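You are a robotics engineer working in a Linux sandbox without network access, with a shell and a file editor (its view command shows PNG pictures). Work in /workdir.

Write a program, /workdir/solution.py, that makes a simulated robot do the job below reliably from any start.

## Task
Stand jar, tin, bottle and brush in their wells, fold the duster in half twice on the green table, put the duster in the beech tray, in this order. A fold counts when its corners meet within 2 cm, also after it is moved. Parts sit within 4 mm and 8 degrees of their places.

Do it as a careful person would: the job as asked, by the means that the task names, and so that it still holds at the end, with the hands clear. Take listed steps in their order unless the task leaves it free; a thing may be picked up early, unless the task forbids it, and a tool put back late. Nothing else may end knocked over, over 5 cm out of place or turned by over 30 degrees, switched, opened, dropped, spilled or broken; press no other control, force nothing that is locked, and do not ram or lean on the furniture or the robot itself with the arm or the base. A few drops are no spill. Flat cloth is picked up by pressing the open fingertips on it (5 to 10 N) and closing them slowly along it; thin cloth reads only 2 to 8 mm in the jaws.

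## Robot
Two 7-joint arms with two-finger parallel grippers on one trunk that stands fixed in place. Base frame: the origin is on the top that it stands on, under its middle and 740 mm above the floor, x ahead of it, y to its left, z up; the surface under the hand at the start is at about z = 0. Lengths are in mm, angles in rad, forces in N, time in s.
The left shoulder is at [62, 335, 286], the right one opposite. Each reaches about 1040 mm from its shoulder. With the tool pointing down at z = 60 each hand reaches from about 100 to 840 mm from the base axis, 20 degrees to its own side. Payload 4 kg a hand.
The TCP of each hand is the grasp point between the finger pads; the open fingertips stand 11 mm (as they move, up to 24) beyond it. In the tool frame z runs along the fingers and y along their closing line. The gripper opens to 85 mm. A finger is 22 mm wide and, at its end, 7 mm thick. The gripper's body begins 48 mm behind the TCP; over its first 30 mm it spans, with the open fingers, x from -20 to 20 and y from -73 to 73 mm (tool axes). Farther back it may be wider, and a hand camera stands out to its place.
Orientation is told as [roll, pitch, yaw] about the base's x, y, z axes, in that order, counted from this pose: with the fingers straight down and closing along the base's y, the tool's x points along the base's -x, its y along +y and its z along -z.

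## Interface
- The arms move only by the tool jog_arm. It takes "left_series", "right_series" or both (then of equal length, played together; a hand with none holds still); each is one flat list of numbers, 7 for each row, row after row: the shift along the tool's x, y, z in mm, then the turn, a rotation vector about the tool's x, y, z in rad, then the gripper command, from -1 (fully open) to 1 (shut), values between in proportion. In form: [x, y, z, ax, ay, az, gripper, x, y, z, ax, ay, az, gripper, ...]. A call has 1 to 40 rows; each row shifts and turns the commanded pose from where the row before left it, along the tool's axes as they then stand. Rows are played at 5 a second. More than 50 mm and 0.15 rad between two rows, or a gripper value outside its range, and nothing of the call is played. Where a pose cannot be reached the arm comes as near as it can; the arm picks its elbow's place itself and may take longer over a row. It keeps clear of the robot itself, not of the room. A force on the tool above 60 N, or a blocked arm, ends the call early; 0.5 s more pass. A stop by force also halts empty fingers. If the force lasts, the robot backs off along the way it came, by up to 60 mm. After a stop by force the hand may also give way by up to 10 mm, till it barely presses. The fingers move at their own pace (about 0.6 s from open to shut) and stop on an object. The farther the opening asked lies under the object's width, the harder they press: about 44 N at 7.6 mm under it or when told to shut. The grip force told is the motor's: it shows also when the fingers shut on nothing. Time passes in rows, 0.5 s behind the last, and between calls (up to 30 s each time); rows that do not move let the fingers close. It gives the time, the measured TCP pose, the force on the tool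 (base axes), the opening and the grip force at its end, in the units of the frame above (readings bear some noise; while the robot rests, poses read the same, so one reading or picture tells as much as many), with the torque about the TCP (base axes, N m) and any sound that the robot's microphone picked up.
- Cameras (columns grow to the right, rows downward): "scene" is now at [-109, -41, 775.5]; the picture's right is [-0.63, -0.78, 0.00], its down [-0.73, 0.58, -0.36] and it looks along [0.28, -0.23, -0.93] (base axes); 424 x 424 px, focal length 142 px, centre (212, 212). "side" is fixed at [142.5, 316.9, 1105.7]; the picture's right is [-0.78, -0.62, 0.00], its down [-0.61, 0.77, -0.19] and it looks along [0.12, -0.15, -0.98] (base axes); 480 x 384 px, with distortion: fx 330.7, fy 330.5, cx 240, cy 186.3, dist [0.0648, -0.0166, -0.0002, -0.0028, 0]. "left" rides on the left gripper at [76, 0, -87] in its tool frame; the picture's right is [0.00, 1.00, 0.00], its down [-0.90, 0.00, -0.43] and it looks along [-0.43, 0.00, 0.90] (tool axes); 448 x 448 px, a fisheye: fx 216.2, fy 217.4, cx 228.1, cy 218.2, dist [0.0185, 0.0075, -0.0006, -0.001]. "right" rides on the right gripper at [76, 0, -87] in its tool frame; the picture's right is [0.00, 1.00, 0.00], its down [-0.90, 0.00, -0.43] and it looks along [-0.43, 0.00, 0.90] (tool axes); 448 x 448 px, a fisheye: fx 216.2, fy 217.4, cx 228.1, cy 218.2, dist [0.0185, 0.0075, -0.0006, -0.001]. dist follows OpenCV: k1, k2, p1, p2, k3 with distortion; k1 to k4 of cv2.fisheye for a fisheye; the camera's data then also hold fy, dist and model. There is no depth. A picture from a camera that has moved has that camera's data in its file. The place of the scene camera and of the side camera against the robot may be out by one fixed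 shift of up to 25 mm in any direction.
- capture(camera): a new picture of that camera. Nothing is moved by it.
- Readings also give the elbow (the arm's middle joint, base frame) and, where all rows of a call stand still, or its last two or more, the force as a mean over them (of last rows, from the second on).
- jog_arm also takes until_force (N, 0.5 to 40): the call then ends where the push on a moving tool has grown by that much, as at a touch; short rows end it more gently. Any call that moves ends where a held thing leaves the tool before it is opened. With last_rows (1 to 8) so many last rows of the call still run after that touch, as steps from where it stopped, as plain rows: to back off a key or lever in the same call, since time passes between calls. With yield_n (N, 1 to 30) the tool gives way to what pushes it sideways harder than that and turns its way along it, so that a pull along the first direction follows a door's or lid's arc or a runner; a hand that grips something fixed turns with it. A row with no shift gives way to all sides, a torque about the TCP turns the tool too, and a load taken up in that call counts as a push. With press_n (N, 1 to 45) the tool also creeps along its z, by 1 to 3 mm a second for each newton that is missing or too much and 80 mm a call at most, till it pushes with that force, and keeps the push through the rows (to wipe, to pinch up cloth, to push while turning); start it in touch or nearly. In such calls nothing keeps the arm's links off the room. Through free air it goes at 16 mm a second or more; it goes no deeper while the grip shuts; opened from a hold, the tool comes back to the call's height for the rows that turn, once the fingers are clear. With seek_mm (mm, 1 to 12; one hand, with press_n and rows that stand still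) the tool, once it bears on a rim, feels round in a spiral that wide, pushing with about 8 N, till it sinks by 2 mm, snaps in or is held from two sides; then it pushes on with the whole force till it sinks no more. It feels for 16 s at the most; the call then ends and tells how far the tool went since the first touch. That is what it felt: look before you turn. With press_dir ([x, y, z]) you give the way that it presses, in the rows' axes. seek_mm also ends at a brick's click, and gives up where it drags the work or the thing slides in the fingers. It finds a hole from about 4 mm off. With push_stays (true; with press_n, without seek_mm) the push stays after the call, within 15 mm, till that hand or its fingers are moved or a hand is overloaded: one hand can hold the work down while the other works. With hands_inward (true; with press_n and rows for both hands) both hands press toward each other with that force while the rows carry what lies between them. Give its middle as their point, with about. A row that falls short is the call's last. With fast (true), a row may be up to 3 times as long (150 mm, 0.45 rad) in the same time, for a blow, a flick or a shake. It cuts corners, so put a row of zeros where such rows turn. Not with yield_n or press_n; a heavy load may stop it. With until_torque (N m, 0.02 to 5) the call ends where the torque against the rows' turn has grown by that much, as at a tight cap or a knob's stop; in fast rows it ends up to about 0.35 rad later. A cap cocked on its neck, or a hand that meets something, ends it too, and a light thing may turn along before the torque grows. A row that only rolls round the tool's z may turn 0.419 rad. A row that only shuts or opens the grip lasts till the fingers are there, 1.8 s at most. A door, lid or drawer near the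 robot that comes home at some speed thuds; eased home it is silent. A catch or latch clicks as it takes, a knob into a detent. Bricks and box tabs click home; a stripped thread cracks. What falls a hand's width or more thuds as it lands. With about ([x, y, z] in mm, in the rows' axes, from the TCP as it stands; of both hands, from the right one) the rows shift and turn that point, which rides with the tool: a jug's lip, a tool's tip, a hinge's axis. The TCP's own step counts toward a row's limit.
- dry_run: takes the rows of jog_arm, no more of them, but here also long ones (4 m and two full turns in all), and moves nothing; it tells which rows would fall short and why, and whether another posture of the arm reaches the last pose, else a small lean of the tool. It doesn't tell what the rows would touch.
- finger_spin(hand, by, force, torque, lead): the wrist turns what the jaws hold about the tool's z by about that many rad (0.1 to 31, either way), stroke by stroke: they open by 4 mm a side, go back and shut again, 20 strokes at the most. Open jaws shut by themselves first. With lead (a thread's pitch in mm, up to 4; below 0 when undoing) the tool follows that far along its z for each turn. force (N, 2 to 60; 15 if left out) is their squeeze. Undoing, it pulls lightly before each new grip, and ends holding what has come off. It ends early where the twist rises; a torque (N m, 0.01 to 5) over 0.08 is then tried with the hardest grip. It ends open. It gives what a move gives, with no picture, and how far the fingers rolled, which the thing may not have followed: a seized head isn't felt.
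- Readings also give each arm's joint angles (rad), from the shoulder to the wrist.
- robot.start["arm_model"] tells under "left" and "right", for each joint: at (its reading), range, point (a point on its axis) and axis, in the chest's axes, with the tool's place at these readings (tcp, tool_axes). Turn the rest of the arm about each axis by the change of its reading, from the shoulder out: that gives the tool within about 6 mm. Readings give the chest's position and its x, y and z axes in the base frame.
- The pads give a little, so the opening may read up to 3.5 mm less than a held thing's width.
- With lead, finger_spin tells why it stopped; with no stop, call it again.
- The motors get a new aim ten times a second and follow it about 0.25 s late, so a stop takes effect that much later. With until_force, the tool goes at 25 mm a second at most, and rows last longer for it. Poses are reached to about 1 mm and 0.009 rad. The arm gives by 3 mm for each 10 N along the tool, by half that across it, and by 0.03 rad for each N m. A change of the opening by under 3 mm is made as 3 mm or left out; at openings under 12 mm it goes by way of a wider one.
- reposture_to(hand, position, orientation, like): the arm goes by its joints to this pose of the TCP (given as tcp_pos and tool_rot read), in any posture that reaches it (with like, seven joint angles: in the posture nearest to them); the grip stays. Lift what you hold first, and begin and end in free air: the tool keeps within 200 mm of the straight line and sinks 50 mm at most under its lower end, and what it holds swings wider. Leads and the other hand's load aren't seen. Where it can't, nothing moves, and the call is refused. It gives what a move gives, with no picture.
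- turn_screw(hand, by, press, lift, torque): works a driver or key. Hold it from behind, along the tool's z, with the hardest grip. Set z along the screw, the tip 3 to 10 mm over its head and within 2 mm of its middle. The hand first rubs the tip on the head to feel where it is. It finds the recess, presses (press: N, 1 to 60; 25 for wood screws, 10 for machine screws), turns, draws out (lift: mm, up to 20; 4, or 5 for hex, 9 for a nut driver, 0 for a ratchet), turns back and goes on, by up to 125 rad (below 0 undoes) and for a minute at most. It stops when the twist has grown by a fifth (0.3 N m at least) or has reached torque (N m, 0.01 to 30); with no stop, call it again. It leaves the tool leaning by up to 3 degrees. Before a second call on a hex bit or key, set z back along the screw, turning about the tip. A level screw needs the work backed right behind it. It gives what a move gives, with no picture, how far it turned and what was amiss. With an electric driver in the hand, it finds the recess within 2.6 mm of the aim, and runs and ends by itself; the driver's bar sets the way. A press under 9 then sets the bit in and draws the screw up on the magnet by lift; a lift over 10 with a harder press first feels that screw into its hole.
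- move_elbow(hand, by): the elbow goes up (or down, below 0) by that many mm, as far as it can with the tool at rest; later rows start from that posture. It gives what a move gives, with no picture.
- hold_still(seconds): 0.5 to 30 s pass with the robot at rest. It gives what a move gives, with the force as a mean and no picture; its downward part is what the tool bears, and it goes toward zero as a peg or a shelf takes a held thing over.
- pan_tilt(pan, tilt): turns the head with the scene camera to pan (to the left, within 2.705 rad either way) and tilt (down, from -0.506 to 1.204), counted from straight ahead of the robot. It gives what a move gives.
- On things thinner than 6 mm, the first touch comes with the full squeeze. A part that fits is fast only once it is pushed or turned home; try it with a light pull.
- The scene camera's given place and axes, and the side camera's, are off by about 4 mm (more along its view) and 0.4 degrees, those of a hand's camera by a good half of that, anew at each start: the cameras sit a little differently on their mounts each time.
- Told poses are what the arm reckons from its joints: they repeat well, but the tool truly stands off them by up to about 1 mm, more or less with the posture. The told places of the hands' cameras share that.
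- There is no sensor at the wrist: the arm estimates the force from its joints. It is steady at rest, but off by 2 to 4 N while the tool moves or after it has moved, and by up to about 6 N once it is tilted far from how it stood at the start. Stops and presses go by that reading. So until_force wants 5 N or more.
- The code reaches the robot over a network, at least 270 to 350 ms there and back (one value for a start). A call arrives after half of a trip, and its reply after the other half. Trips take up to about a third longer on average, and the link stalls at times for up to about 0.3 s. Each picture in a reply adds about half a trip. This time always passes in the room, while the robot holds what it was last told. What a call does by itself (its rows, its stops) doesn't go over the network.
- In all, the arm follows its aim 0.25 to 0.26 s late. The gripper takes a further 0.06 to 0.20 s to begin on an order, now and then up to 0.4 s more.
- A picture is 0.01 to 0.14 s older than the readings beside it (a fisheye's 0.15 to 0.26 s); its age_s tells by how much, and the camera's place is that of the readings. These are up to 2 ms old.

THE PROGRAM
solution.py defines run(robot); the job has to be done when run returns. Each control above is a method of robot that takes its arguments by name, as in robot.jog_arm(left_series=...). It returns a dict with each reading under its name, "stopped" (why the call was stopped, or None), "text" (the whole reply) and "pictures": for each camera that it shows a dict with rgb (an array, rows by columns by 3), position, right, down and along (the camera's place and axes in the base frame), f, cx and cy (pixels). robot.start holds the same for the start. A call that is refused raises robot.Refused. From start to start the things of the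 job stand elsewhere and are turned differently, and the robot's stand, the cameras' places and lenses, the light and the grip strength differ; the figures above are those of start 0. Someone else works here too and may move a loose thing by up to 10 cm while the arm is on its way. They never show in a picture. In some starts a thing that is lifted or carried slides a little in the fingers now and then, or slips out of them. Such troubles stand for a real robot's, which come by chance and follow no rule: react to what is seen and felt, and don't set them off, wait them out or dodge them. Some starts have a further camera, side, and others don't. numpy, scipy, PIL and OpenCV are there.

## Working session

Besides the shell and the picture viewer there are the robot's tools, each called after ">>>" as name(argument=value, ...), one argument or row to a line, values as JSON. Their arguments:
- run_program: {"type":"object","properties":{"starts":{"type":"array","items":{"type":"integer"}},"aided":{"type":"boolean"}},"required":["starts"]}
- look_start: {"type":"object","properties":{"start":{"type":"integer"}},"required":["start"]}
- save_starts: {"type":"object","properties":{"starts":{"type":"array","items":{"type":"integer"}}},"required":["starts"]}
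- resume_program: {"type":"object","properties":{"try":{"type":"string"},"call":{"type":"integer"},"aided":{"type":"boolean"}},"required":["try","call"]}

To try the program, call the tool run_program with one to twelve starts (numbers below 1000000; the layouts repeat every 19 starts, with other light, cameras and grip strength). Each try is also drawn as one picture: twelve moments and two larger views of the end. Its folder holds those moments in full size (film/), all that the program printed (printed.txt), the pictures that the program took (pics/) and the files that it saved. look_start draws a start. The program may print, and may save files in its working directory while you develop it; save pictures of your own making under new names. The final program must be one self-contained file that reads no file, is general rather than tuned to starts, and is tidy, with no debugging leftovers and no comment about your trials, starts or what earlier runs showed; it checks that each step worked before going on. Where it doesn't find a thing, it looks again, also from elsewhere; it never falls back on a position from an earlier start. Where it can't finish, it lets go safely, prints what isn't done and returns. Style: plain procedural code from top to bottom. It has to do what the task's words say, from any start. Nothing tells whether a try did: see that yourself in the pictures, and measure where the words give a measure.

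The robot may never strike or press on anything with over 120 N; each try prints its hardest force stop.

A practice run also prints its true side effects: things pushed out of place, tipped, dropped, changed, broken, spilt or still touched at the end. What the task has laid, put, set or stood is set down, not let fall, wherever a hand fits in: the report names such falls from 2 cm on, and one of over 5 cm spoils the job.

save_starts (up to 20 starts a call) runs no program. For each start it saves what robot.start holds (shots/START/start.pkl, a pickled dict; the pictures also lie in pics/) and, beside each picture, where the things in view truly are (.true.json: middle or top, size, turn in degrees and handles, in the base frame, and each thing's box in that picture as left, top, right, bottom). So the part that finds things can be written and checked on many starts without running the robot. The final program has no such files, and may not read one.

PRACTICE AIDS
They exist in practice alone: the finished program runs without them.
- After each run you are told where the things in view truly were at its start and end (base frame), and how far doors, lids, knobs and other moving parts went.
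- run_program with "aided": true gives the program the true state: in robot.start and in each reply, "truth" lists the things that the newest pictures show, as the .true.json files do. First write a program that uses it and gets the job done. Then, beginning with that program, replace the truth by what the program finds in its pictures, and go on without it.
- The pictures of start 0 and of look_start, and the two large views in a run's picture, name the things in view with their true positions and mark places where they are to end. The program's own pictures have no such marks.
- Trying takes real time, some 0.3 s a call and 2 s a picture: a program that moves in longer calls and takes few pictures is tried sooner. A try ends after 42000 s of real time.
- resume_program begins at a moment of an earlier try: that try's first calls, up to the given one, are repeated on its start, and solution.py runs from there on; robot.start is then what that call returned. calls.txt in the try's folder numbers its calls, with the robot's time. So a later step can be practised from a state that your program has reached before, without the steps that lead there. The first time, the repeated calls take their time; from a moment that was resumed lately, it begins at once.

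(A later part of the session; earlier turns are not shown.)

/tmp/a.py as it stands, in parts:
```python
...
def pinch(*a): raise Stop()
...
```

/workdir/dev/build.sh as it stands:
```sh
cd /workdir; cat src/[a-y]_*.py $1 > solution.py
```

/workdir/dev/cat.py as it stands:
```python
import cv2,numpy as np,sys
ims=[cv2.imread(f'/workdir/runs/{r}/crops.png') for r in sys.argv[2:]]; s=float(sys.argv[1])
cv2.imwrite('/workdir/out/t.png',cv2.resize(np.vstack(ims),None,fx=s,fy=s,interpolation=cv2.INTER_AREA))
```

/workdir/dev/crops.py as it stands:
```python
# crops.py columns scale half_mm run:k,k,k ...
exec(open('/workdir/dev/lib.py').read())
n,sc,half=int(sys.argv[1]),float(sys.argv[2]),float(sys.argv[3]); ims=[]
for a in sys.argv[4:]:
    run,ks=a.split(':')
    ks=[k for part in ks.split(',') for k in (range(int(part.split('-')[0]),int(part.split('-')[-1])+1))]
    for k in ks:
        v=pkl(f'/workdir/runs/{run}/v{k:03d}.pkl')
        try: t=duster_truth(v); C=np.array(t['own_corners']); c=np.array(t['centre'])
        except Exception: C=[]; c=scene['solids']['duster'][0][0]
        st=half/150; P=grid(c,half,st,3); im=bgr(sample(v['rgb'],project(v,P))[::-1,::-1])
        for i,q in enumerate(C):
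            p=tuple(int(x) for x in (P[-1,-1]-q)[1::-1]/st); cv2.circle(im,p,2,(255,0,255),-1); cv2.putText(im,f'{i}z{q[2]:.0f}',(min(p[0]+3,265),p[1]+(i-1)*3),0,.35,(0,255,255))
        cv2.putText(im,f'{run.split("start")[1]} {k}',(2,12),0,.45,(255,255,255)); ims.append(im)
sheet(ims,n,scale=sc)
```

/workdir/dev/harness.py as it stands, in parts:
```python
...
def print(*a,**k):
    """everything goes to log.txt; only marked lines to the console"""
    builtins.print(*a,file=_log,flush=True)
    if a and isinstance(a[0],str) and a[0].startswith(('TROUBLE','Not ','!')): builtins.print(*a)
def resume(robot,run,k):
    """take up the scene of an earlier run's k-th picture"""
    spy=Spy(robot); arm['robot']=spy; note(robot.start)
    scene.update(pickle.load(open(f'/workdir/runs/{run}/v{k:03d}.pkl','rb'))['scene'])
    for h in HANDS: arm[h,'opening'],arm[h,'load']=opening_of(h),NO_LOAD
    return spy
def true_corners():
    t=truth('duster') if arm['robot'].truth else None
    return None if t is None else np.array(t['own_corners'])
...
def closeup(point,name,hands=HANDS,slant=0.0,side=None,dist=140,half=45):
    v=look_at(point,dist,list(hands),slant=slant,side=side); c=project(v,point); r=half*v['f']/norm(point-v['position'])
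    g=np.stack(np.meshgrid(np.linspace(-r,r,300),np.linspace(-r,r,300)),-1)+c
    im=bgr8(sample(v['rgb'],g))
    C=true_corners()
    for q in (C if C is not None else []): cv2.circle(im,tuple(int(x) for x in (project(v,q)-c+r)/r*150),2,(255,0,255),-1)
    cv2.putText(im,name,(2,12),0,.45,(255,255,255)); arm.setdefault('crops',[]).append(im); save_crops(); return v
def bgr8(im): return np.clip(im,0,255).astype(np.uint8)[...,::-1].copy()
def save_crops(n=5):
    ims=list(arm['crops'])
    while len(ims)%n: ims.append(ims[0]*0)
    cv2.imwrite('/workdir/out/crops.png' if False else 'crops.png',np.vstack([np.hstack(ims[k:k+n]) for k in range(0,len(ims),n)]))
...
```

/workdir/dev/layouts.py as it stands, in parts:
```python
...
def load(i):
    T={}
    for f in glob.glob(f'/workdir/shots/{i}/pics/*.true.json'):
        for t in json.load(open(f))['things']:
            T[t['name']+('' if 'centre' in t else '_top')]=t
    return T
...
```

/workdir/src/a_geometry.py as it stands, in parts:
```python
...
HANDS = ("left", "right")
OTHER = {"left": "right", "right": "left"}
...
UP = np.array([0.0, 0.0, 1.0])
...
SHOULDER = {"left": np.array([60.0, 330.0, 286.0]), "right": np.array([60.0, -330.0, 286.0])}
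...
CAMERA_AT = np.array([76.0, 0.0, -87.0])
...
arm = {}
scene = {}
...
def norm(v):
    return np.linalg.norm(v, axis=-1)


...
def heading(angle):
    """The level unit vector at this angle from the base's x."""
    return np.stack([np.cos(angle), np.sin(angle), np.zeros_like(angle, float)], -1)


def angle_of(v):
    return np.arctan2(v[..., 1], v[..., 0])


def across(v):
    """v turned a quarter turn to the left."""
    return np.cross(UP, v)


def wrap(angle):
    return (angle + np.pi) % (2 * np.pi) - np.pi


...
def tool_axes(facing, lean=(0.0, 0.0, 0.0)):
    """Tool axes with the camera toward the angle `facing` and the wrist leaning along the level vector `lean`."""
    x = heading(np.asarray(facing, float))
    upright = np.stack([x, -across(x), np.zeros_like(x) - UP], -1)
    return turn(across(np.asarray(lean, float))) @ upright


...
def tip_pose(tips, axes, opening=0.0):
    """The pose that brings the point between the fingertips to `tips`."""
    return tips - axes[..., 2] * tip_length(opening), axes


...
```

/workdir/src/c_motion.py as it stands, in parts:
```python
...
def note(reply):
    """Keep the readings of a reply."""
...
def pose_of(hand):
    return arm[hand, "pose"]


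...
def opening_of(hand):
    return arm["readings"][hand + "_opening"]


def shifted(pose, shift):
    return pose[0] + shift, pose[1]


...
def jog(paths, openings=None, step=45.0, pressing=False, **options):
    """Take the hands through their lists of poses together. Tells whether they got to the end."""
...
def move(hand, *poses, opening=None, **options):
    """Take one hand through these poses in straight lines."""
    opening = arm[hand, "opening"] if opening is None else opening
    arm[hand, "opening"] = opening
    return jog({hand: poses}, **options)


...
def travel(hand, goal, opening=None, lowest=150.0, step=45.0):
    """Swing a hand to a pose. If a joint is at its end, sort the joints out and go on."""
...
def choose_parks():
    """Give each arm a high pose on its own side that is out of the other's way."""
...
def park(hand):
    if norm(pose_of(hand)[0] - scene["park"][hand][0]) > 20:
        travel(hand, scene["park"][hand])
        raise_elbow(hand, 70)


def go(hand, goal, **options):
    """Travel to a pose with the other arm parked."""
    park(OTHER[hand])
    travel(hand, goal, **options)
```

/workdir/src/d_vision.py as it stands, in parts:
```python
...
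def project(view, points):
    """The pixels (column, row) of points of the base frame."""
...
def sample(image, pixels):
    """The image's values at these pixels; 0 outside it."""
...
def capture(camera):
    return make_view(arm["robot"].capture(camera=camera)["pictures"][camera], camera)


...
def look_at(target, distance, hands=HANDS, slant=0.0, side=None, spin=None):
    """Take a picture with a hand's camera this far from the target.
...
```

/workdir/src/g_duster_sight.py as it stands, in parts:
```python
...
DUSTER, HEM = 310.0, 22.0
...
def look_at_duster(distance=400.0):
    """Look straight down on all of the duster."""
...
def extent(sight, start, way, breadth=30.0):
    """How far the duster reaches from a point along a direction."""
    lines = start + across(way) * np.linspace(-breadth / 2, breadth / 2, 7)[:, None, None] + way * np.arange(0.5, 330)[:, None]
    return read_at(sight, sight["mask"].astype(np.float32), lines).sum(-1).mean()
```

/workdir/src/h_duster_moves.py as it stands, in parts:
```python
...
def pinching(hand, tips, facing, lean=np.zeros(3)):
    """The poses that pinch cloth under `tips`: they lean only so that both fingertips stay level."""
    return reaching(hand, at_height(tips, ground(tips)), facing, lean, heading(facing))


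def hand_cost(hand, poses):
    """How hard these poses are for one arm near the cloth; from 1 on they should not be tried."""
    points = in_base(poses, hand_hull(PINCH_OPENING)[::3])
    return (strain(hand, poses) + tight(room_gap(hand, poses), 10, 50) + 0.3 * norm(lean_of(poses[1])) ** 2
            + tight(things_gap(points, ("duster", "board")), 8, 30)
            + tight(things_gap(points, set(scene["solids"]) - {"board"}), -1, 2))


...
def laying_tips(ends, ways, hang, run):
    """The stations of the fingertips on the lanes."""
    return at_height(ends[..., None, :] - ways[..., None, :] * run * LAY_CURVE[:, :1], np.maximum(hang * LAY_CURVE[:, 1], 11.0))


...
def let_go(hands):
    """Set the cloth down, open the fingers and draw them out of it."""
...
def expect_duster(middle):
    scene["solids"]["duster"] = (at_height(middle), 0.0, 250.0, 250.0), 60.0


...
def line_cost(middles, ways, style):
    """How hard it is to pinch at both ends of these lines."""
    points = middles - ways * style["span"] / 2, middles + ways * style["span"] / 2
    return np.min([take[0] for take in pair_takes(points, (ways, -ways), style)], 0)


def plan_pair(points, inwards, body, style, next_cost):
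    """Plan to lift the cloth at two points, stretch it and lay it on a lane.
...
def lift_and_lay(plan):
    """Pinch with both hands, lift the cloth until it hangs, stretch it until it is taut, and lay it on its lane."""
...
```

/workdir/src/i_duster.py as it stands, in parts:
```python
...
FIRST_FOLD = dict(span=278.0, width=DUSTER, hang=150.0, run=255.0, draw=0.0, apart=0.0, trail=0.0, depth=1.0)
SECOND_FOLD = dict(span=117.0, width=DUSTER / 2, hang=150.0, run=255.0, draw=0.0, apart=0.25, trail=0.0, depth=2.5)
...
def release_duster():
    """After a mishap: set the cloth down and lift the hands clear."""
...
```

View /workdir/out/t.png

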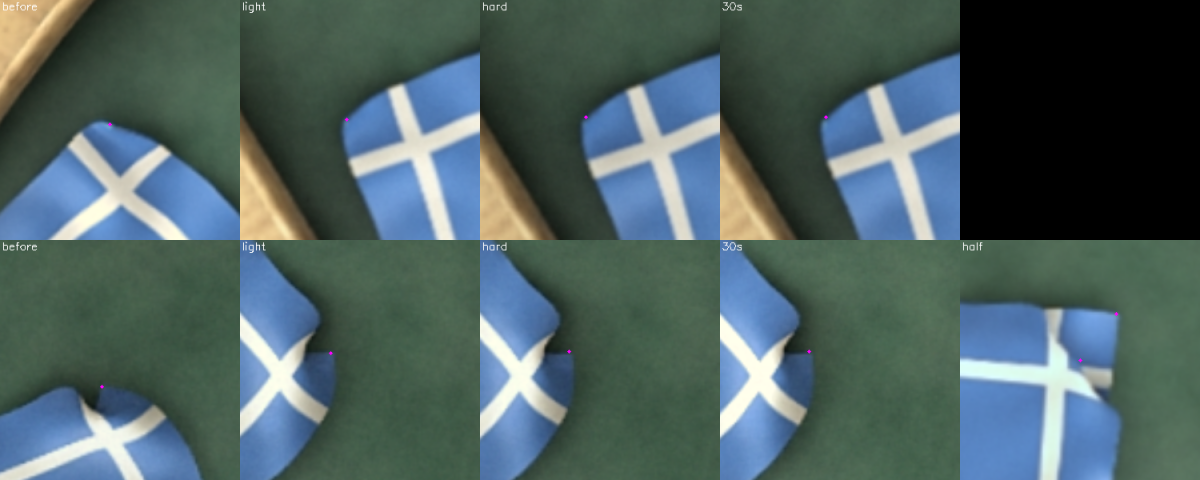

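```bash
cd /workdir; python3 - <<'E'
import sys,glob,os,json,numpy as np
sys.path.insert(0,'dev'); from layouts import load
for i in sorted(int(os.path.basename(d)) for d in glob.glob('shots/*')):
    try: t=load(i)['duster']
    except Exception: continue
    C=np.array(t['own_corners']); c=np.array(t['centre'])
    a=np.arctan2(*(C[2]-C[0])[1::-1]); R=np.array([[np.cos(a),-np.sin(a)],[np.sin(a),np.cos(a)]])
    print(i,round(np.degrees(a)),np.c_[(C-c)[:,:2]@R,C[:,2]].round().astype(int).tolist(),t['lies_open'],t['top_z'])
E
python3 dev/crops.py 5 1 130 035_start1:42 035_start10:28 035_start11:31 035_start5:31 035_start4:31; cp out/t.png out/a.png; python3 dev/crops.py 5 1 260 035_start1:44,45 035_start10:29,31 035_start11:32,33 035_start5:33,34 035_start4:32 035_start10:32; python3 -c "
import cv2,numpy as np;cv2.imwrite('/workdir/out/t.png',np.vstack([cv2.imread('/workdir/out/a.png'),cv2.imread('/workdir/out/t.png')]))"
```

```text
0 -1 [[-46, 24, 1], [59, 84, 7], [92, 24, 1], [-55, -21, 1]] 0.17 74.0
1 16 [[-44, 28, 1], [54, 80, 8], [84, 28, 1], [-38, -47, 30]] 0.18 72.0
2 5 [[-37, 39, 1], [41, 77, 4], [92, 39, 1], [-50, -16, 35]] 0.15 93.0
3 21 [[-35, 31, 1], [66, 77, 6], [82, 31, 1], [-64, -44, 1]] 0.18 70.0
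4 38 [[-36, 28, 2], [41, 80, 5], [90, 28, 1], [-88, -71, 11]] 0.19 66.0
5 25 [[-36, 34, 5], [59, 69, 3], [95, 34, 1], [-23, -126, 14]] 0.23 60.0
6 14 [[-48, 37, 1], [26, 84, 5], [98, 37, 2], [-4, -159, 11]] 0.27 70.0
7 21 [[-46, 23, 1], [38, 69, 4], [91, 23, 3], [-84, -61, 15]] 0.19 68.0
8 53 [[-33, 30, 1], [55, 82, 1], [41, 30, 1], [-103, -67, 1]] 0.17 61.0
9 -39 [[-51, 22, 6], [35, 80, 4], [87, 22, 1], [-64, -101, 11]] 0.2 66.0
10 35 [[-39, 21, 1], [51, 85, 8], [82, 21, 1], [-59, -15, 1]] 0.16 66.0
11 29 [[-39, 25, 1], [43, 66, 5], [96, 25, 2], [-76, -49, 4]] 0.17 59.0
12 26 [[-40, 36, 1], [45, 64, 9], [84, 36, 1], [-74, -79, 12]] 0.2 68.0
13 34 [[-38, 20, 1], [29, 105, 23], [93, 20, 1], [-48, -18, 1]] 0.19 57.0
14 2 [[-39, 30, 1], [36, 90, 7], [103, 30, 1], [-60, -36, 1]] 0.19 59.0
15 -3 [[-45, 31, 1], [62, 71, 9], [95, 31, 1], [-98, -7, 1]] 0.18 78.0
16 -37 [[-46, 36, 4], [39, 70, 5], [86, 36, 1], [-78, -76, 10]] 0.18 63.0
17 26 [[-51, 31, 1], [63, 73, 1], [85, 31, 1], [-37, -125, 1]] 0.22 76.0
18 52 [[-52, 30, 1], [68, 62, 5], [90, 30, 2], [-97, -66, 9]] 0.2 69.0
```

View /workdir/out/t.png

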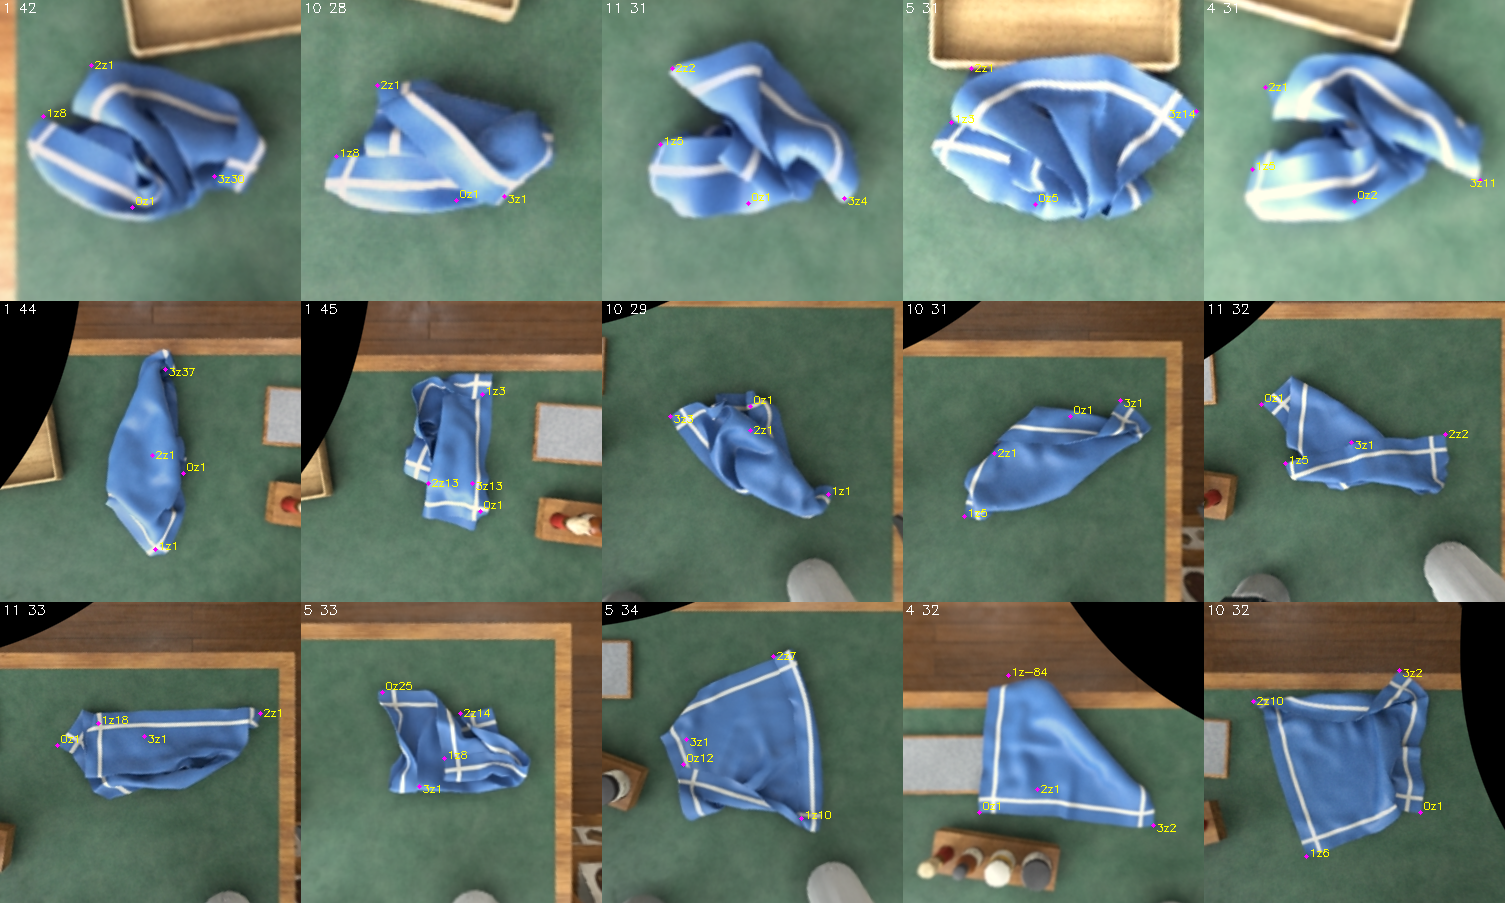

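```bash
cd /workdir; grep -h -A14 '^half' runs/035_start10/log.txt runs/035_start4/log.txt | grep '^lifted'; grep capture runs/041_start11/calls.txt | tail -2; cat > dev/x10.py <<'E'
def try_pinch(edge,inward,kind,inset,width,depth,anchor=0.):
    point=edge+inward*inset; opts=[]
    for hand in HANDS:
        for spin in ((0,np.pi) if kind=='along' else (np.pi/2,-np.pi/2)):
            f=angle_of(inward)+spin; p=pinching(hand,point,np.array(f))
            opts.append((float(hand_cost(hand,p))+0.03*wrap(f-angle_of(point-SHOULDER[hand]))**2,hand,p[1]))
    cost,hand,axes=min(opts,key=lambda o:o[0])
    at=lambda h,o: tip_pose(point-inward*anchor*o/2+UP*(h+11*abs(axes[2,0])),axes,o)
    go(hand,at(70,width),opening=width,lowest=90.)
    move(hand,at(14,width)); jog({hand:[at(-depth,width)]*2},pressing=True,step=8.)
    F=arm['readings'][hand+'_contact_force'][2]
    shares=(1.0,0.7,0.4,0.,0.,0.)
    jog({hand:[at(-depth+0.6*(1-s),width*s) for s in shares]},{hand:[width*s for s in shares]},pressing=True)
    F2=arm['readings'][hand+'_contact_force'][2]; o1=opening_of(hand)
    jog({hand:[at(-depth+h,0.) for h in (4,8,25,45)]}); o2=opening_of(hand)
    let_go([hand]); return hand[0],round(F),round(F2),o1,o2
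def half_frame(sight):
    mid,ang,L,W=sight['box']
    if L<W: ang,L,W=ang+np.pi/2,W,L
    along=heading(ang); inward=across(along)
    if sight['crosses'] and (sight['crosses'][0][1]-mid)@inward>0: inward=-inward
    return mid,along,inward,L,W
V=[('along',18,38,2.5),('along',8,38,2.5),('along',18,38,5.),('along',18,24,4.),('scoop',30,44,2.,1.),('scoop',12,50,2.)]
def run(robot):
    spy=resume(robot,'041_start11',7); spy.quiet=True
    R=np.random.default_rng(1); order=[v for _ in range(4) for v in R.permutation(len(V))]; res={}
    for n in range(0,len(order),2):
        try:
            for k,s in zip(order[n:n+2],(-1,1)):
                sight=look_at_duster(340.); mid,along,inward,L,W=half_frame(sight)
                p=mid+along*s*R.uniform(25,90); edge=p-inward*extent(sight,p,-inward)
                r=try_pinch(edge,inward,*V[k]); res.setdefault(k,[]).append(r); print(V[k],r)
            sight=look_at_duster(340.); mid,along,inward,L,W=half_frame(sight)
            pts=[]
            for s in (-1,1):
                p=mid+along*s*(L/2-22); p=p+inward*(extent(sight,p,inward,16.)-8); pts.append(p)
            style=dict(FIRST_FOLD,span=float(np.clip(norm(pts[1]-pts[0]),262,272)),depth=2.5)
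            plan=plan_pair(pts,(along,-along),-inward,style,lambda e,w:line_cost(e-w*DUSTER/4,w,SECOND_FOLD)); lift_and_lay(plan)
            sight=look_at_duster(340.); C=true_corners(); print('! relay',arm['lifted'],sorted(round(float(norm(C[i]-C[j]))) for i in range(4) for j in range(i))[:2])
        except Trouble as t: print('TROUBLE',t); release_duster()
    for k in sorted(res): print('!',V[k],*res[k])
E
sh dev/build.sh "dev/harness.py dev/x10.py"; ls runs/041_start11/*.pkl
```

```text
lifted [0.0, 2.7]
lifted [1.9, 2.7]
lifted [2.0, 2.0]
277 935.6 s capture
279 939.5 s capture
runs/041_start11/v001.pkl
runs/041_start11/v002.pkl
runs/041_start11/v003.pkl
runs/041_start11/v004.pkl
runs/041_start11/v005.pkl
runs/041_start11/v006.pkl
runs/041_start11/v007.pkl
runs/041_start11/v008.pkl
```

>>> resume_program(
  try="041_start11",
  call=277,
  aided=true,
)

```text
start 11: the program ran to its end; ended at 2076 s after 412 calls; force stops 0; side effects: none; picture: runs/042_start11/film.png
truly, at the start (base frame, mm): oak holder middle [202.0, 147.0, 14.0], turned -98.0 degrees; beeswax jar middle [367.0, 343.0, 27.0], turned -50.0 degrees; polish tin middle [367.0, 101.0, 43.0], turned 75.0 degrees; oil bottle middle [447.0, 40.0, 15.0], turned -172.0 degrees; stubby brush middle [394.0, 178.0, 53.0], turned -104.0 degrees; duster middle [140.0, 775.0, 23.0], its own corners [[94.0, 778.0, 1.0], [145.0, 854.0, 5.0], [211.0, 844.0, 2.0], [98.0, 695.0, 4.0]], 17% lying open; green table top [115.0, 260.0, 0.0], turned 90.0 degrees; beech tray top [399.0, 795.0, 4.0], turned 92.0 degrees; polish board middle [389.0, 184.0, 4.0], turned 94.0 degrees; beech tray middle [399.0, 795.0, 13.0], turned 92.0 degrees
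truly, at the end (base frame, mm): oak holder middle [203.0, 147.0, 14.0], turned -98.0 degrees; beeswax jar middle [212.0, 215.0, 35.0], turned 76.0 degrees; polish tin middle [205.0, 161.0, 43.0], turned 111.0 degrees; oil bottle middle [198.0, 112.0, 50.0], turned 174.0 degrees; stubby brush middle [192.0, 69.0, 53.0], turned -83.0 degrees; duster middle [398.0, -148.0, 4.0], its own corners [[366.0, -309.0, 1.0], [329.0, -272.0, 1.0], [300.0, 11.0, 10.0], [364.0, 7.0, 1.0]], 58% lying open; green table top [115.0, 260.0, 0.0], turned 90.0 degrees; beech tray top [399.0, 795.0, 4.0], turned 92.0 degrees; polish board middle [389.0, 184.0, 4.0], turned 94.0 degrees
! relay [2.3, 2.3] [15, 48]
! relay [2.3, 2.3] [13, 49]
! relay [2.3, 2.3] [14, 52]
! relay [2.3, 2.3] [17, 58]
! relay [2.3, 2.7] [19, 49]
! relay [2.3, 2.3] [21, 47]
! relay [2.7, 2.3] [23, 44]
! relay [2.3, 2.3] [34, 36]
! relay [2.3, 1.9] [37, 41]
! relay [2.3, 2.3] [34, 69]
! relay [2.3, 2.3] [38, 80]
! relay [2.3, 2.3] [52, 65]
! ('along', 18, 38, 2.5) ('r', 10, 8, 2.3, 2.3) ('r', 15, 10, 3.0, 3.0) ('r', 12, 6, 2.3, 2.3) ('r', 11, 9, 1.9, 1.9)
! ('along', 8, 38, 2.5) ('r', 12, 9, 6.1, 4.9) ('r', 12, 9, 2.3, 2.3) ('r', 10, 7, 1.9, 1.9) ('r', 10, 7, 2.3, 2.3)
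! ('along', 18, 38, 5.0) ('r', 20, 17, 6.8, 1.9) ('r', 19, 16, 5.7, 2.7) ('r', 18, 16, 5.3, 1.5) ('r', 15, 13, 6.1, 1.9)
! ('along', 18, 24, 4.0) ('r', 18, 14, 0.0, 0.0) ('r', 18, 15, 1.9, 1.5) ('r', 14, 10, 1.1, 1.1) ('r', 14, 13, 1.9, 1.9)
! ('scoop', 30, 44, 2.0, 1.0) ('l', 8, 8, 1.9, 1.9) ('l', 10, 9, 2.3, 2.3) ('l', 9, 9, 1.9, 1.9) ('l', 8, 6, 1.9, 1.9)
! ('scoop', 12, 50, 2.0) ('l', 9, 7, 3.4, 3.0) ('l', 10, 10, 1.9, 1.9) ('l', 8, 8, 2.3, 2.3) ('l', 5, 5, 2.3, 1.9)
```

```bash
cd /workdir; grep -n "^('\|^sight" runs/042_start11/log.txt | cut -c1-70 | head -24; python3 dev/crops.py 4 1.1 190 042_start11:1-12
```

```text
1:sight v001 t=938 area 0.52 whole True [(1.02, [356.0, -275.0]), (1.0
3:('scoop', 30, 44, 2.0, 1.0) ('l', 8, 8, 1.9, 1.9)
4:sight v002 t=955 area 0.50 whole True [(1.02, [352.0, -17.0]), (0.78
6:('along', 18, 38, 2.5) ('r', 10, 8, 2.3, 2.3)
7:sight v003 t=984 area 0.50 whole True [(1.02, [346.0, -29.0])]
12:sight v004 t=1028 area 0.52 whole True [(1.02, [356.0, -15.0]), (0.
15:sight v005 t=1030 area 0.52 whole True [(1.02, [356.0, -15.0]), (0.
17:('along', 18, 38, 5.0) ('r', 20, 17, 6.8, 1.9)
18:sight v006 t=1062 area 0.50 whole True [(1.02, [331.0, -35.0])]
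20:('along', 8, 38, 2.5) ('r', 12, 9, 6.1, 4.9)
21:sight v007 t=1084 area 0.46 whole True [(1.02, [313.0, -71.0]), (0.
26:sight v008 t=1124 area 0.51 whole True [(1.02, [355.0, -13.0]), (0.
29:sight v009 t=1126 area 0.51 whole True [(1.02, [355.0, -13.0]), (0.
31:('scoop', 12, 50, 2.0) ('l', 9, 7, 3.4, 3.0)
32:sight v010 t=1150 area 0.49 whole True [(1.02, [338.0, -19.0])]
35:('along', 18, 24, 4.0) ('r', 18, 14, 0.0, 0.0)
36:sight v011 t=1182 area 0.50 whole True [(1.02, [333.0, -20.0]), (0.
41:sight v012 t=1227 area 0.52 whole True [(1.02, [354.0, -17.0]), (0.
44:sight v013 t=1230 area 0.52 whole True [(1.02, [355.0, -17.0]), (0.
46:('along', 18, 38, 5.0) ('r', 19, 16, 5.7, 2.7)
47:sight v014 t=1262 area 0.47 whole True [(1.02, [344.0, -288.0]), (1
49:('along', 18, 24, 4.0) ('r', 18, 15, 1.9, 1.5)
50:sight v015 t=1283 area 0.46 whole True [(1.02, [344.0, -289.0]), (1
55:sight v016 t=1328 area 0.51 whole True [(1.02, [355.0, -16.0])]
```

View /workdir/out/t.png

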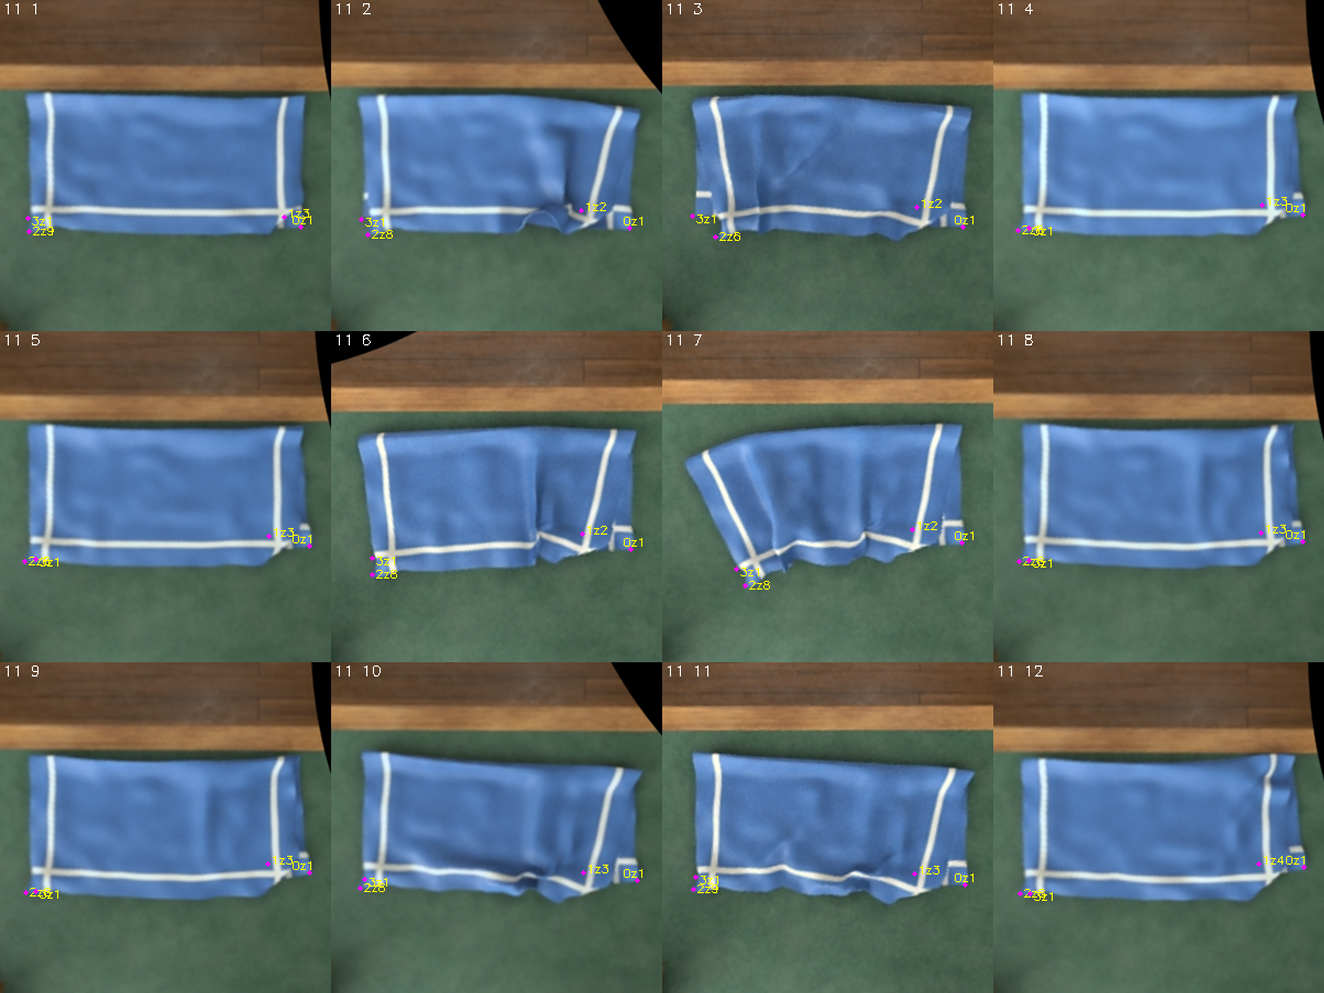

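```bash
cd /workdir; cat > dev/x11.py <<'E'
def half_frame(sight):
    mid,ang,L,W=sight['box']
    if L<W: ang,L,W=ang+np.pi/2,W,L
    along=heading(ang); inward=across(along)
    if sight['crosses'] and (sight['crosses'][0][1]-mid)@inward>0: inward=-inward
    return mid,along,inward,L,W
def gaps():
    C=true_corners(); return [round(float(norm(C[i]-C[j]))) for i in range(4) for j in range(i)]
def shot(tag,cam,point,half=170):
    v=capture(cam); c=project(v,point); r=half*v['f']/norm(point-v['position'])
    im=bgr8(sample(v['rgb'],np.stack(np.meshgrid(np.linspace(-r,r,300),np.linspace(-r,r,300)),-1)+c))
    for q in true_corners(): cv2.circle(im,tuple(int(x) for x in (project(v,q)-c+r)/r*150),2,(255,0,255),-1)
    cv2.putText(im,tag,(2,12),0,.45,(255,255,255)); arm.setdefault('crops',[]).append(im); save_crops()
    print('!',tag,true_corners().tolist(),opening_of(OTHER[cam]))
def run(robot):
    spy=resume(robot,'041_start11',7); spy.quiet=True
    sight=look_at_duster(340.); mid,along,inward,L,W=half_frame(sight)
    Cp=mid+inward*(extent(sight,mid,inward)-INSET); h='right'
    f=min((angle_of(inward),angle_of(-inward)),key=lambda f:abs(wrap(f-angle_of(Cp-SHOULDER[h]))))
    eye=np.array([420.,-130,130])
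    scene['solids'].pop('duster'); look_at(eye,400,['left'],slant=0.75,side=1.57); scene['park']['left']=pose_of('left')
    pinch({h:pinching(h,Cp,np.array(f))},2.5); print('! lifted',arm['lifted'])
    lean=-inward*PITCH; P=lambda p,l: tip_pose(p,tool_axes(f,l))
    move(h,P(Cp-inward*15+UP*70,lean*.3),step=20); shot('70','left',eye)
    move(h,P(Cp-inward*45+UP*140,lean*.7),step=20); shot('140','left',eye)
    top=Cp-inward*80; move(h,P(top+UP*250,lean),step=20); shot('250','left',eye)
    way=along*np.sign(along[1])*-1
    tips=laying_tips(top+way*170,way,215.,330.)
    scene['park']['left']=shifted(pose_of('left'),np.array([0,150,100.])); move('left',scene['park']['left'])
    move(h,P(tips[0],lean),step=20); note(robot.hold_still(seconds=1)); shot('start','left',tips[0]-UP*110)
    move(h,*[P(t+UP*6,lean) for t in tips[1:]],step=20); let_go([h]); choose_parks()
    expect_duster(tips[-1]-way*110); look_at_duster(280.); closeup(scene['solids']['duster'][0][0],'laid',dist=280,half=150); print('! laid',true_corners().tolist(),gaps())
INSET,PITCH=10.,0.785
E
sh dev/build.sh "dev/harness.py dev/x11.py"
```

```text
(no output)
```

>>> resume_program(
  try="041_start11",
  call=277,
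  aided=true,
)

```text
start 11: the program ran to its end; ended at 995 s after 28 calls; force stops 0; side effects: none; picture: runs/043_start11/film.png
truly, at the start (base frame, mm): oak holder middle [202.0, 147.0, 14.0], turned -98.0 degrees; beeswax jar middle [367.0, 343.0, 27.0], turned -50.0 degrees; polish tin middle [367.0, 101.0, 43.0], turned 75.0 degrees; oil bottle middle [447.0, 40.0, 15.0], turned -172.0 degrees; stubby brush middle [394.0, 178.0, 53.0], turned -104.0 degrees; duster middle [140.0, 775.0, 23.0], its own corners [[94.0, 778.0, 1.0], [145.0, 854.0, 5.0], [211.0, 844.0, 2.0], [98.0, 695.0, 4.0]], 17% lying open; green table top [115.0, 260.0, 0.0], turned 90.0 degrees; beech tray top [399.0, 795.0, 4.0], turned 92.0 degrees; polish board middle [389.0, 184.0, 4.0], turned 94.0 degrees; beech tray middle [399.0, 795.0, 13.0], turned 92.0 degrees
truly, at the end (base frame, mm): oak holder middle [203.0, 147.0, 14.0], turned -98.0 degrees; beeswax jar middle [212.0, 215.0, 35.0], turned 76.0 degrees; polish tin middle [205.0, 161.0, 43.0], turned 111.0 degrees; oil bottle middle [198.0, 112.0, 50.0], turned 174.0 degrees; stubby brush middle [192.0, 69.0, 53.0], turned -83.0 degrees; duster middle [380.0, -156.0, 33.0], its own corners [[362.0, -110.0, 1.0], [364.0, -153.0, 4.0], [360.0, -40.0, 6.0], [370.0, -67.0, 1.0]], 19% lying open; green table top [115.0, 260.0, 0.0], turned 90.0 degrees; beech tray top [399.0, 795.0, 4.0], turned 92.0 degrees; polish board middle [389.0, 184.0, 4.0], turned 94.0 degrees
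! lifted [2.7]
! 70 [[369.0, -285.0, 1.0], [377.0, -264.0, 3.0], [359.0, 4.0, 10.0], [370.0, 1.0, 1.0]] 2.7
! 140 [[392.0, -242.0, 1.0], [391.0, -221.0, 3.0], [370.0, -36.0, 3.0], [375.0, -46.0, 1.0]] 2.7
! 250 [[370.0, -156.0, 51.0], [371.0, -159.0, 76.0], [363.0, -80.0, 60.0], [360.0, -104.0, 60.0]] 2.7
! start [[369.0, -4.0, 50.0], [371.0, -6.0, 75.0], [360.0, 74.0, 57.0], [358.0, 51.0, 57.0]] 2.7
! laid [[362.0, -110.0, 1.0], [364.0, -153.0, 4.0], [360.0, -40.0, 6.0], [370.0, -67.0, 1.0]] [43, 70, 113, 44, 86, 29]
```

```bash
cd /workdir; python3 dev/cat.py 1 $(ls runs | tail -1)
```

```text
(no output)
```

View /workdir/out/t.png

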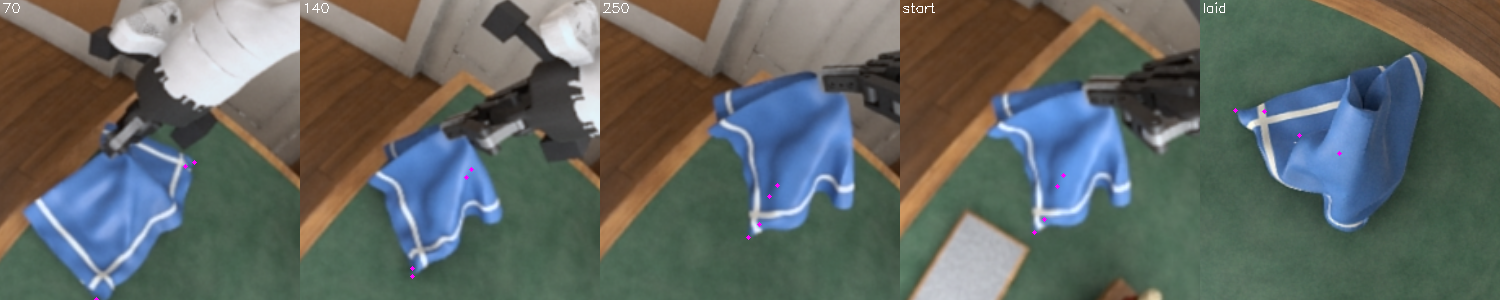

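```bash
cd /workdir; python3 - <<'E'
import json,glob,numpy as np
for f in sorted(glob.glob('runs/035*/rec.jsonl')):
    for l in open(f):
        d=json.loads(l)
        if d['stage']=='flat': continue
        C=np.array(d['C']); w=np.array(d['way']); a=np.cross([0,0,1],w); m=C.mean(0)
        print(f[9:-10],d['stage'],d['v'],d.get('bias'),d.get('lean'),d['lifted'],' '.join(f'({(c-m)@w:.0f},{(c-m)@a:.0f},z{c[2]:.0f})' for c in C))
E
```

```text
start1 half 56 3.0 [0.0, 0.0] [2.4, 2.0] (-9,-162,z9) (10,-140,z1) (-2,156,z1) (2,147,z3)
start1 quarter 58 8.0 [0.0, 0.0] [1.6, 2.4] (0,70,z11) (-59,-78,z1) (52,-68,z1) (7,75,z15)
start1 tray 59 None None [3.6] (5,50,z17) (15,-83,z8) (-26,-23,z32) (6,56,z20)
start10 half 40 3.0 [0.0, 0.0] [2.4, 2.4] (2,-161,z1) (0,-150,z14) (-5,157,z3) (3,155,z1)
start10 half 50 6.0 [0.0, 0.0] [2.4, 2.4] (-4,-159,z1) (-0,-151,z14) (-2,156,z1) (6,154,z1)
start10 quarter 52 8.0 [-0.0, 0.0] [1.9, 2.7] (-40,40,z1) (12,-36,z1) (40,-48,z2) (-10,44,z3)
start10 tray 53 None None [1.9] (-43,68,z1) (15,-61,z5) (52,-72,z7) (-24,65,z30)
start11 half 43 3.0 [0.0, 0.0] [2.3, 2.3] (0,-168,z1) (16,-132,z2) (-13,152,z7) (-4,146,z1)
start11 quarter 45 8.0 [-0.0, 0.0] [3.4, 1.9] (-2,1,z1) (46,27,z4) (-20,-21,z4) (-24,-7,z1)
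start11 tray 46 None None [1.9] (-19,28,z20) (42,9,z12) (6,-47,z6) (-28,11,z30)
start11 half 61 3.0 [0.0, 0.0] [2.3, 1.9] (-2,-160,z1) (9,-144,z3) (-8,154,z8) (2,148,z1)
start11 quarter 63 14.0 [-0.0, 0.0] [3.4, 3.0] (-26,-1,z9) (17,6,z3) (3,-7,z16) (7,3,z7)
start11 tray 64 None None [4.9] (-28,5,z22) (1,12,z10) (14,-14,z20) (13,-4,z9)
start4 half 39 3.0 [0.0, 0.1] [2.8, 2.4] (7,161,z3) (4,-155,z1) (-6,-159,z2) (-5,153,z2)
start4 half 45 3.0 [0.0, 0.1] [2.4, 2.4] (15,161,z1) (2,-154,z1) (-10,-161,z1) (-7,154,z1)
start4 quarter 47 8.0 [0.0, -0.0] [2.0, 2.0] (-92,144,z1) (63,79,z1) (-3,-116,z1) (31,-108,z3)
start4 tray 48 None None [4.8] (40,79,z5) (-18,72,z10) (-37,-70,z10) (14,-80,z15)
start5 half 47 3.0 [0.0, 0.0] [2.5, 2.5] (-10,-164,z1) (13,-132,z1) (-2,156,z3) (-0,140,z3)
start5 quarter 49 14.0 [-0.0, 0.0] [3.6, 2.9] (0,-22,z1) (-18,18,z15) (1,-4,z7) (16,7,z8)
start5 tray 50 None None [2.2] (17,-75,z9) (-21,140,z15) (-45,-13,z7) (49,-52,z6)
```

```bash
cd /workdir; cat >> dev/harness.py <<'E'
def half_frame(sight):
    mid,ang,L,W=sight['box']
    if L<W: ang,L,W=ang+np.pi/2,W,L
    along=heading(ang); inward=across(along)
    if sight['crosses'] and (sight['crosses'][0][1]-mid)@inward>0: inward=-inward
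    return mid,along,inward,L,W
def gaps():
    C=true_corners(); return [round(float(norm(C[i]-C[j]))) for i in range(4) for j in range(i)]
def shot(tag,cam,point,half=170,n=5):
    v=capture(cam); c=project(v,point); r=half*v['f']/norm(point-v['position'])
    g=np.stack(np.meshgrid(np.linspace(-r,r,300),np.linspace(-r,r,300)),-1)
    flip=-1 if v['axes'][2,1]>0 else 1
    im=bgr8(sample(v['rgb'],flip*g+c))
    cv2.putText(im,tag,(2,12),0,.45,(0,255,255)); arm.setdefault('crops',[]).append(im); save_crops(n)
def observe(hand,point,frm,dist=150.,lean=1.25):
    axes=tool_axes(angle_of(frm),frm*lean); pose=(point-axes[:,2]*dist-axes@CAMERA_AT,axes)
    go(hand,shifted(pose,UP*80),opening=85.); move(hand,pose,until_force=10); scene['park'][hand]=pose_of(hand)
E
cat > dev/x11.py <<'E'
def film(tag,edge,inward,kind,inset,width,depth,anchor=0.,hand='left'):
    point=edge+inward*inset
    f=min([angle_of(inward)+s for s in ((0,np.pi) if kind=='along' else (np.pi/2,-np.pi/2))],key=lambda f:abs(wrap(f-1.0)))
    axes=pinching(hand,point,np.array(f))[1]
    at=lambda h,o: tip_pose(point-inward*anchor*o/2+UP*(h+11*abs(axes[2,0])),axes,o)
    eye=edge+inward*10+UP*10
    travel(hand,at(70,width),opening=width,lowest=90.)
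    observe2(eye)
    move(hand,at(14,width)); jog({hand:[at(-depth,width)]*2},pressing=True,step=8.)
    def S(t): shot(f'{tag} {t} o{opening_of(hand)} F{arm["readings"][hand+"_contact_force"][2]:.0f}','right',eye,42)
    S('down')
    for shares in ((.9,.8,.7,.6),(.5,.4,.3,.3),(0.,0.,0.)):
        jog({hand:[at(-depth+0.6*(1-s),width*s) for s in shares]},{hand:[width*s for s in shares]},pressing=True); S(str(shares[-1]))
    jog({hand:[at(-depth+h,0.) for h in (4,8,22)]}); S('up')
    let_go([hand])
def observe2(eye):
    frm=np.array([0,-1.,0]); axes=tool_axes(angle_of(frm),frm*1.3); pose=(eye-axes[:,2]*175-axes@CAMERA_AT,axes)
    if pose_of('right')[0][2]>200: travel('right',shifted(pose,UP*70+frm*40),opening=85.)
    move('right',pose); scene['park']['right']=pose_of('right')
def run(robot):
    spy=resume(robot,'041_start11',7); spy.quiet=True
    sight=look_at_duster(340.); mid,along,inward,L,W=half_frame(sight); scene['solids'].pop('duster'); along=along*-np.sign(along[1])
    p=mid+along*40; edge=p-inward*extent(sight,p,-inward)
    end=mid+along*extent(sight,mid,along)
    park('right')
    film('along',end,-along,'along',8,38,2.5)
    film('scoop',edge,inward,'scoop',40,54,2.,1.)
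    p=mid-along*50; edge=p-inward*extent(sight,p,-inward)
    film('scoop sym',edge,inward,'scoop',20,70,2.,0.)
E
sh dev/build.sh "dev/harness.py dev/x11.py"
```

```text
(no output)
```

>>> resume_program(
  try="041_start11",
  call=277,
  aided=true,
)

```text
start 11: the program ran to its end; ended at 1017 s after 48 calls; force stops 0; side effects: none; picture: runs/044_start11/film.png
truly, at the start (base frame, mm): oak holder middle [202.0, 147.0, 14.0], turned -98.0 degrees; beeswax jar middle [367.0, 343.0, 27.0], turned -50.0 degrees; polish tin middle [367.0, 101.0, 43.0], turned 75.0 degrees; oil bottle middle [447.0, 40.0, 15.0], turned -172.0 degrees; stubby brush middle [394.0, 178.0, 53.0], turned -104.0 degrees; duster middle [140.0, 775.0, 23.0], its own corners [[94.0, 778.0, 1.0], [145.0, 854.0, 5.0], [211.0, 844.0, 2.0], [98.0, 695.0, 4.0]], 17% lying open; green table top [115.0, 260.0, 0.0], turned 90.0 degrees; beech tray top [399.0, 795.0, 4.0], turned 92.0 degrees; polish board middle [389.0, 184.0, 4.0], turned 94.0 degrees; beech tray middle [399.0, 795.0, 13.0], turned 92.0 degrees
truly, at the end (base frame, mm): oak holder middle [203.0, 147.0, 14.0], turned -98.0 degrees; beeswax jar middle [212.0, 215.0, 35.0], turned 76.0 degrees; polish tin middle [205.0, 161.0, 43.0], turned 111.0 degrees; oil bottle middle [198.0, 112.0, 50.0], turned 174.0 degrees; stubby brush middle [192.0, 69.0, 53.0], turned -83.0 degrees; duster middle [391.0, -144.0, 4.0], its own corners [[321.0, -298.0, 1.0], [351.0, -290.0, 5.0], [300.0, -3.0, 7.0], [314.0, 1.0, 1.0]], 47% lying open; green table top [115.0, 260.0, 0.0], turned 90.0 degrees; beech tray top [399.0, 795.0, 4.0], turned 92.0 degrees; polish board middle [389.0, 184.0, 4.0],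 turned 94.0 degrees
```

```bash
cd /workdir; python3 dev/cat.py 1 $(ls runs | tail -1)
```

```text
(no output)
```

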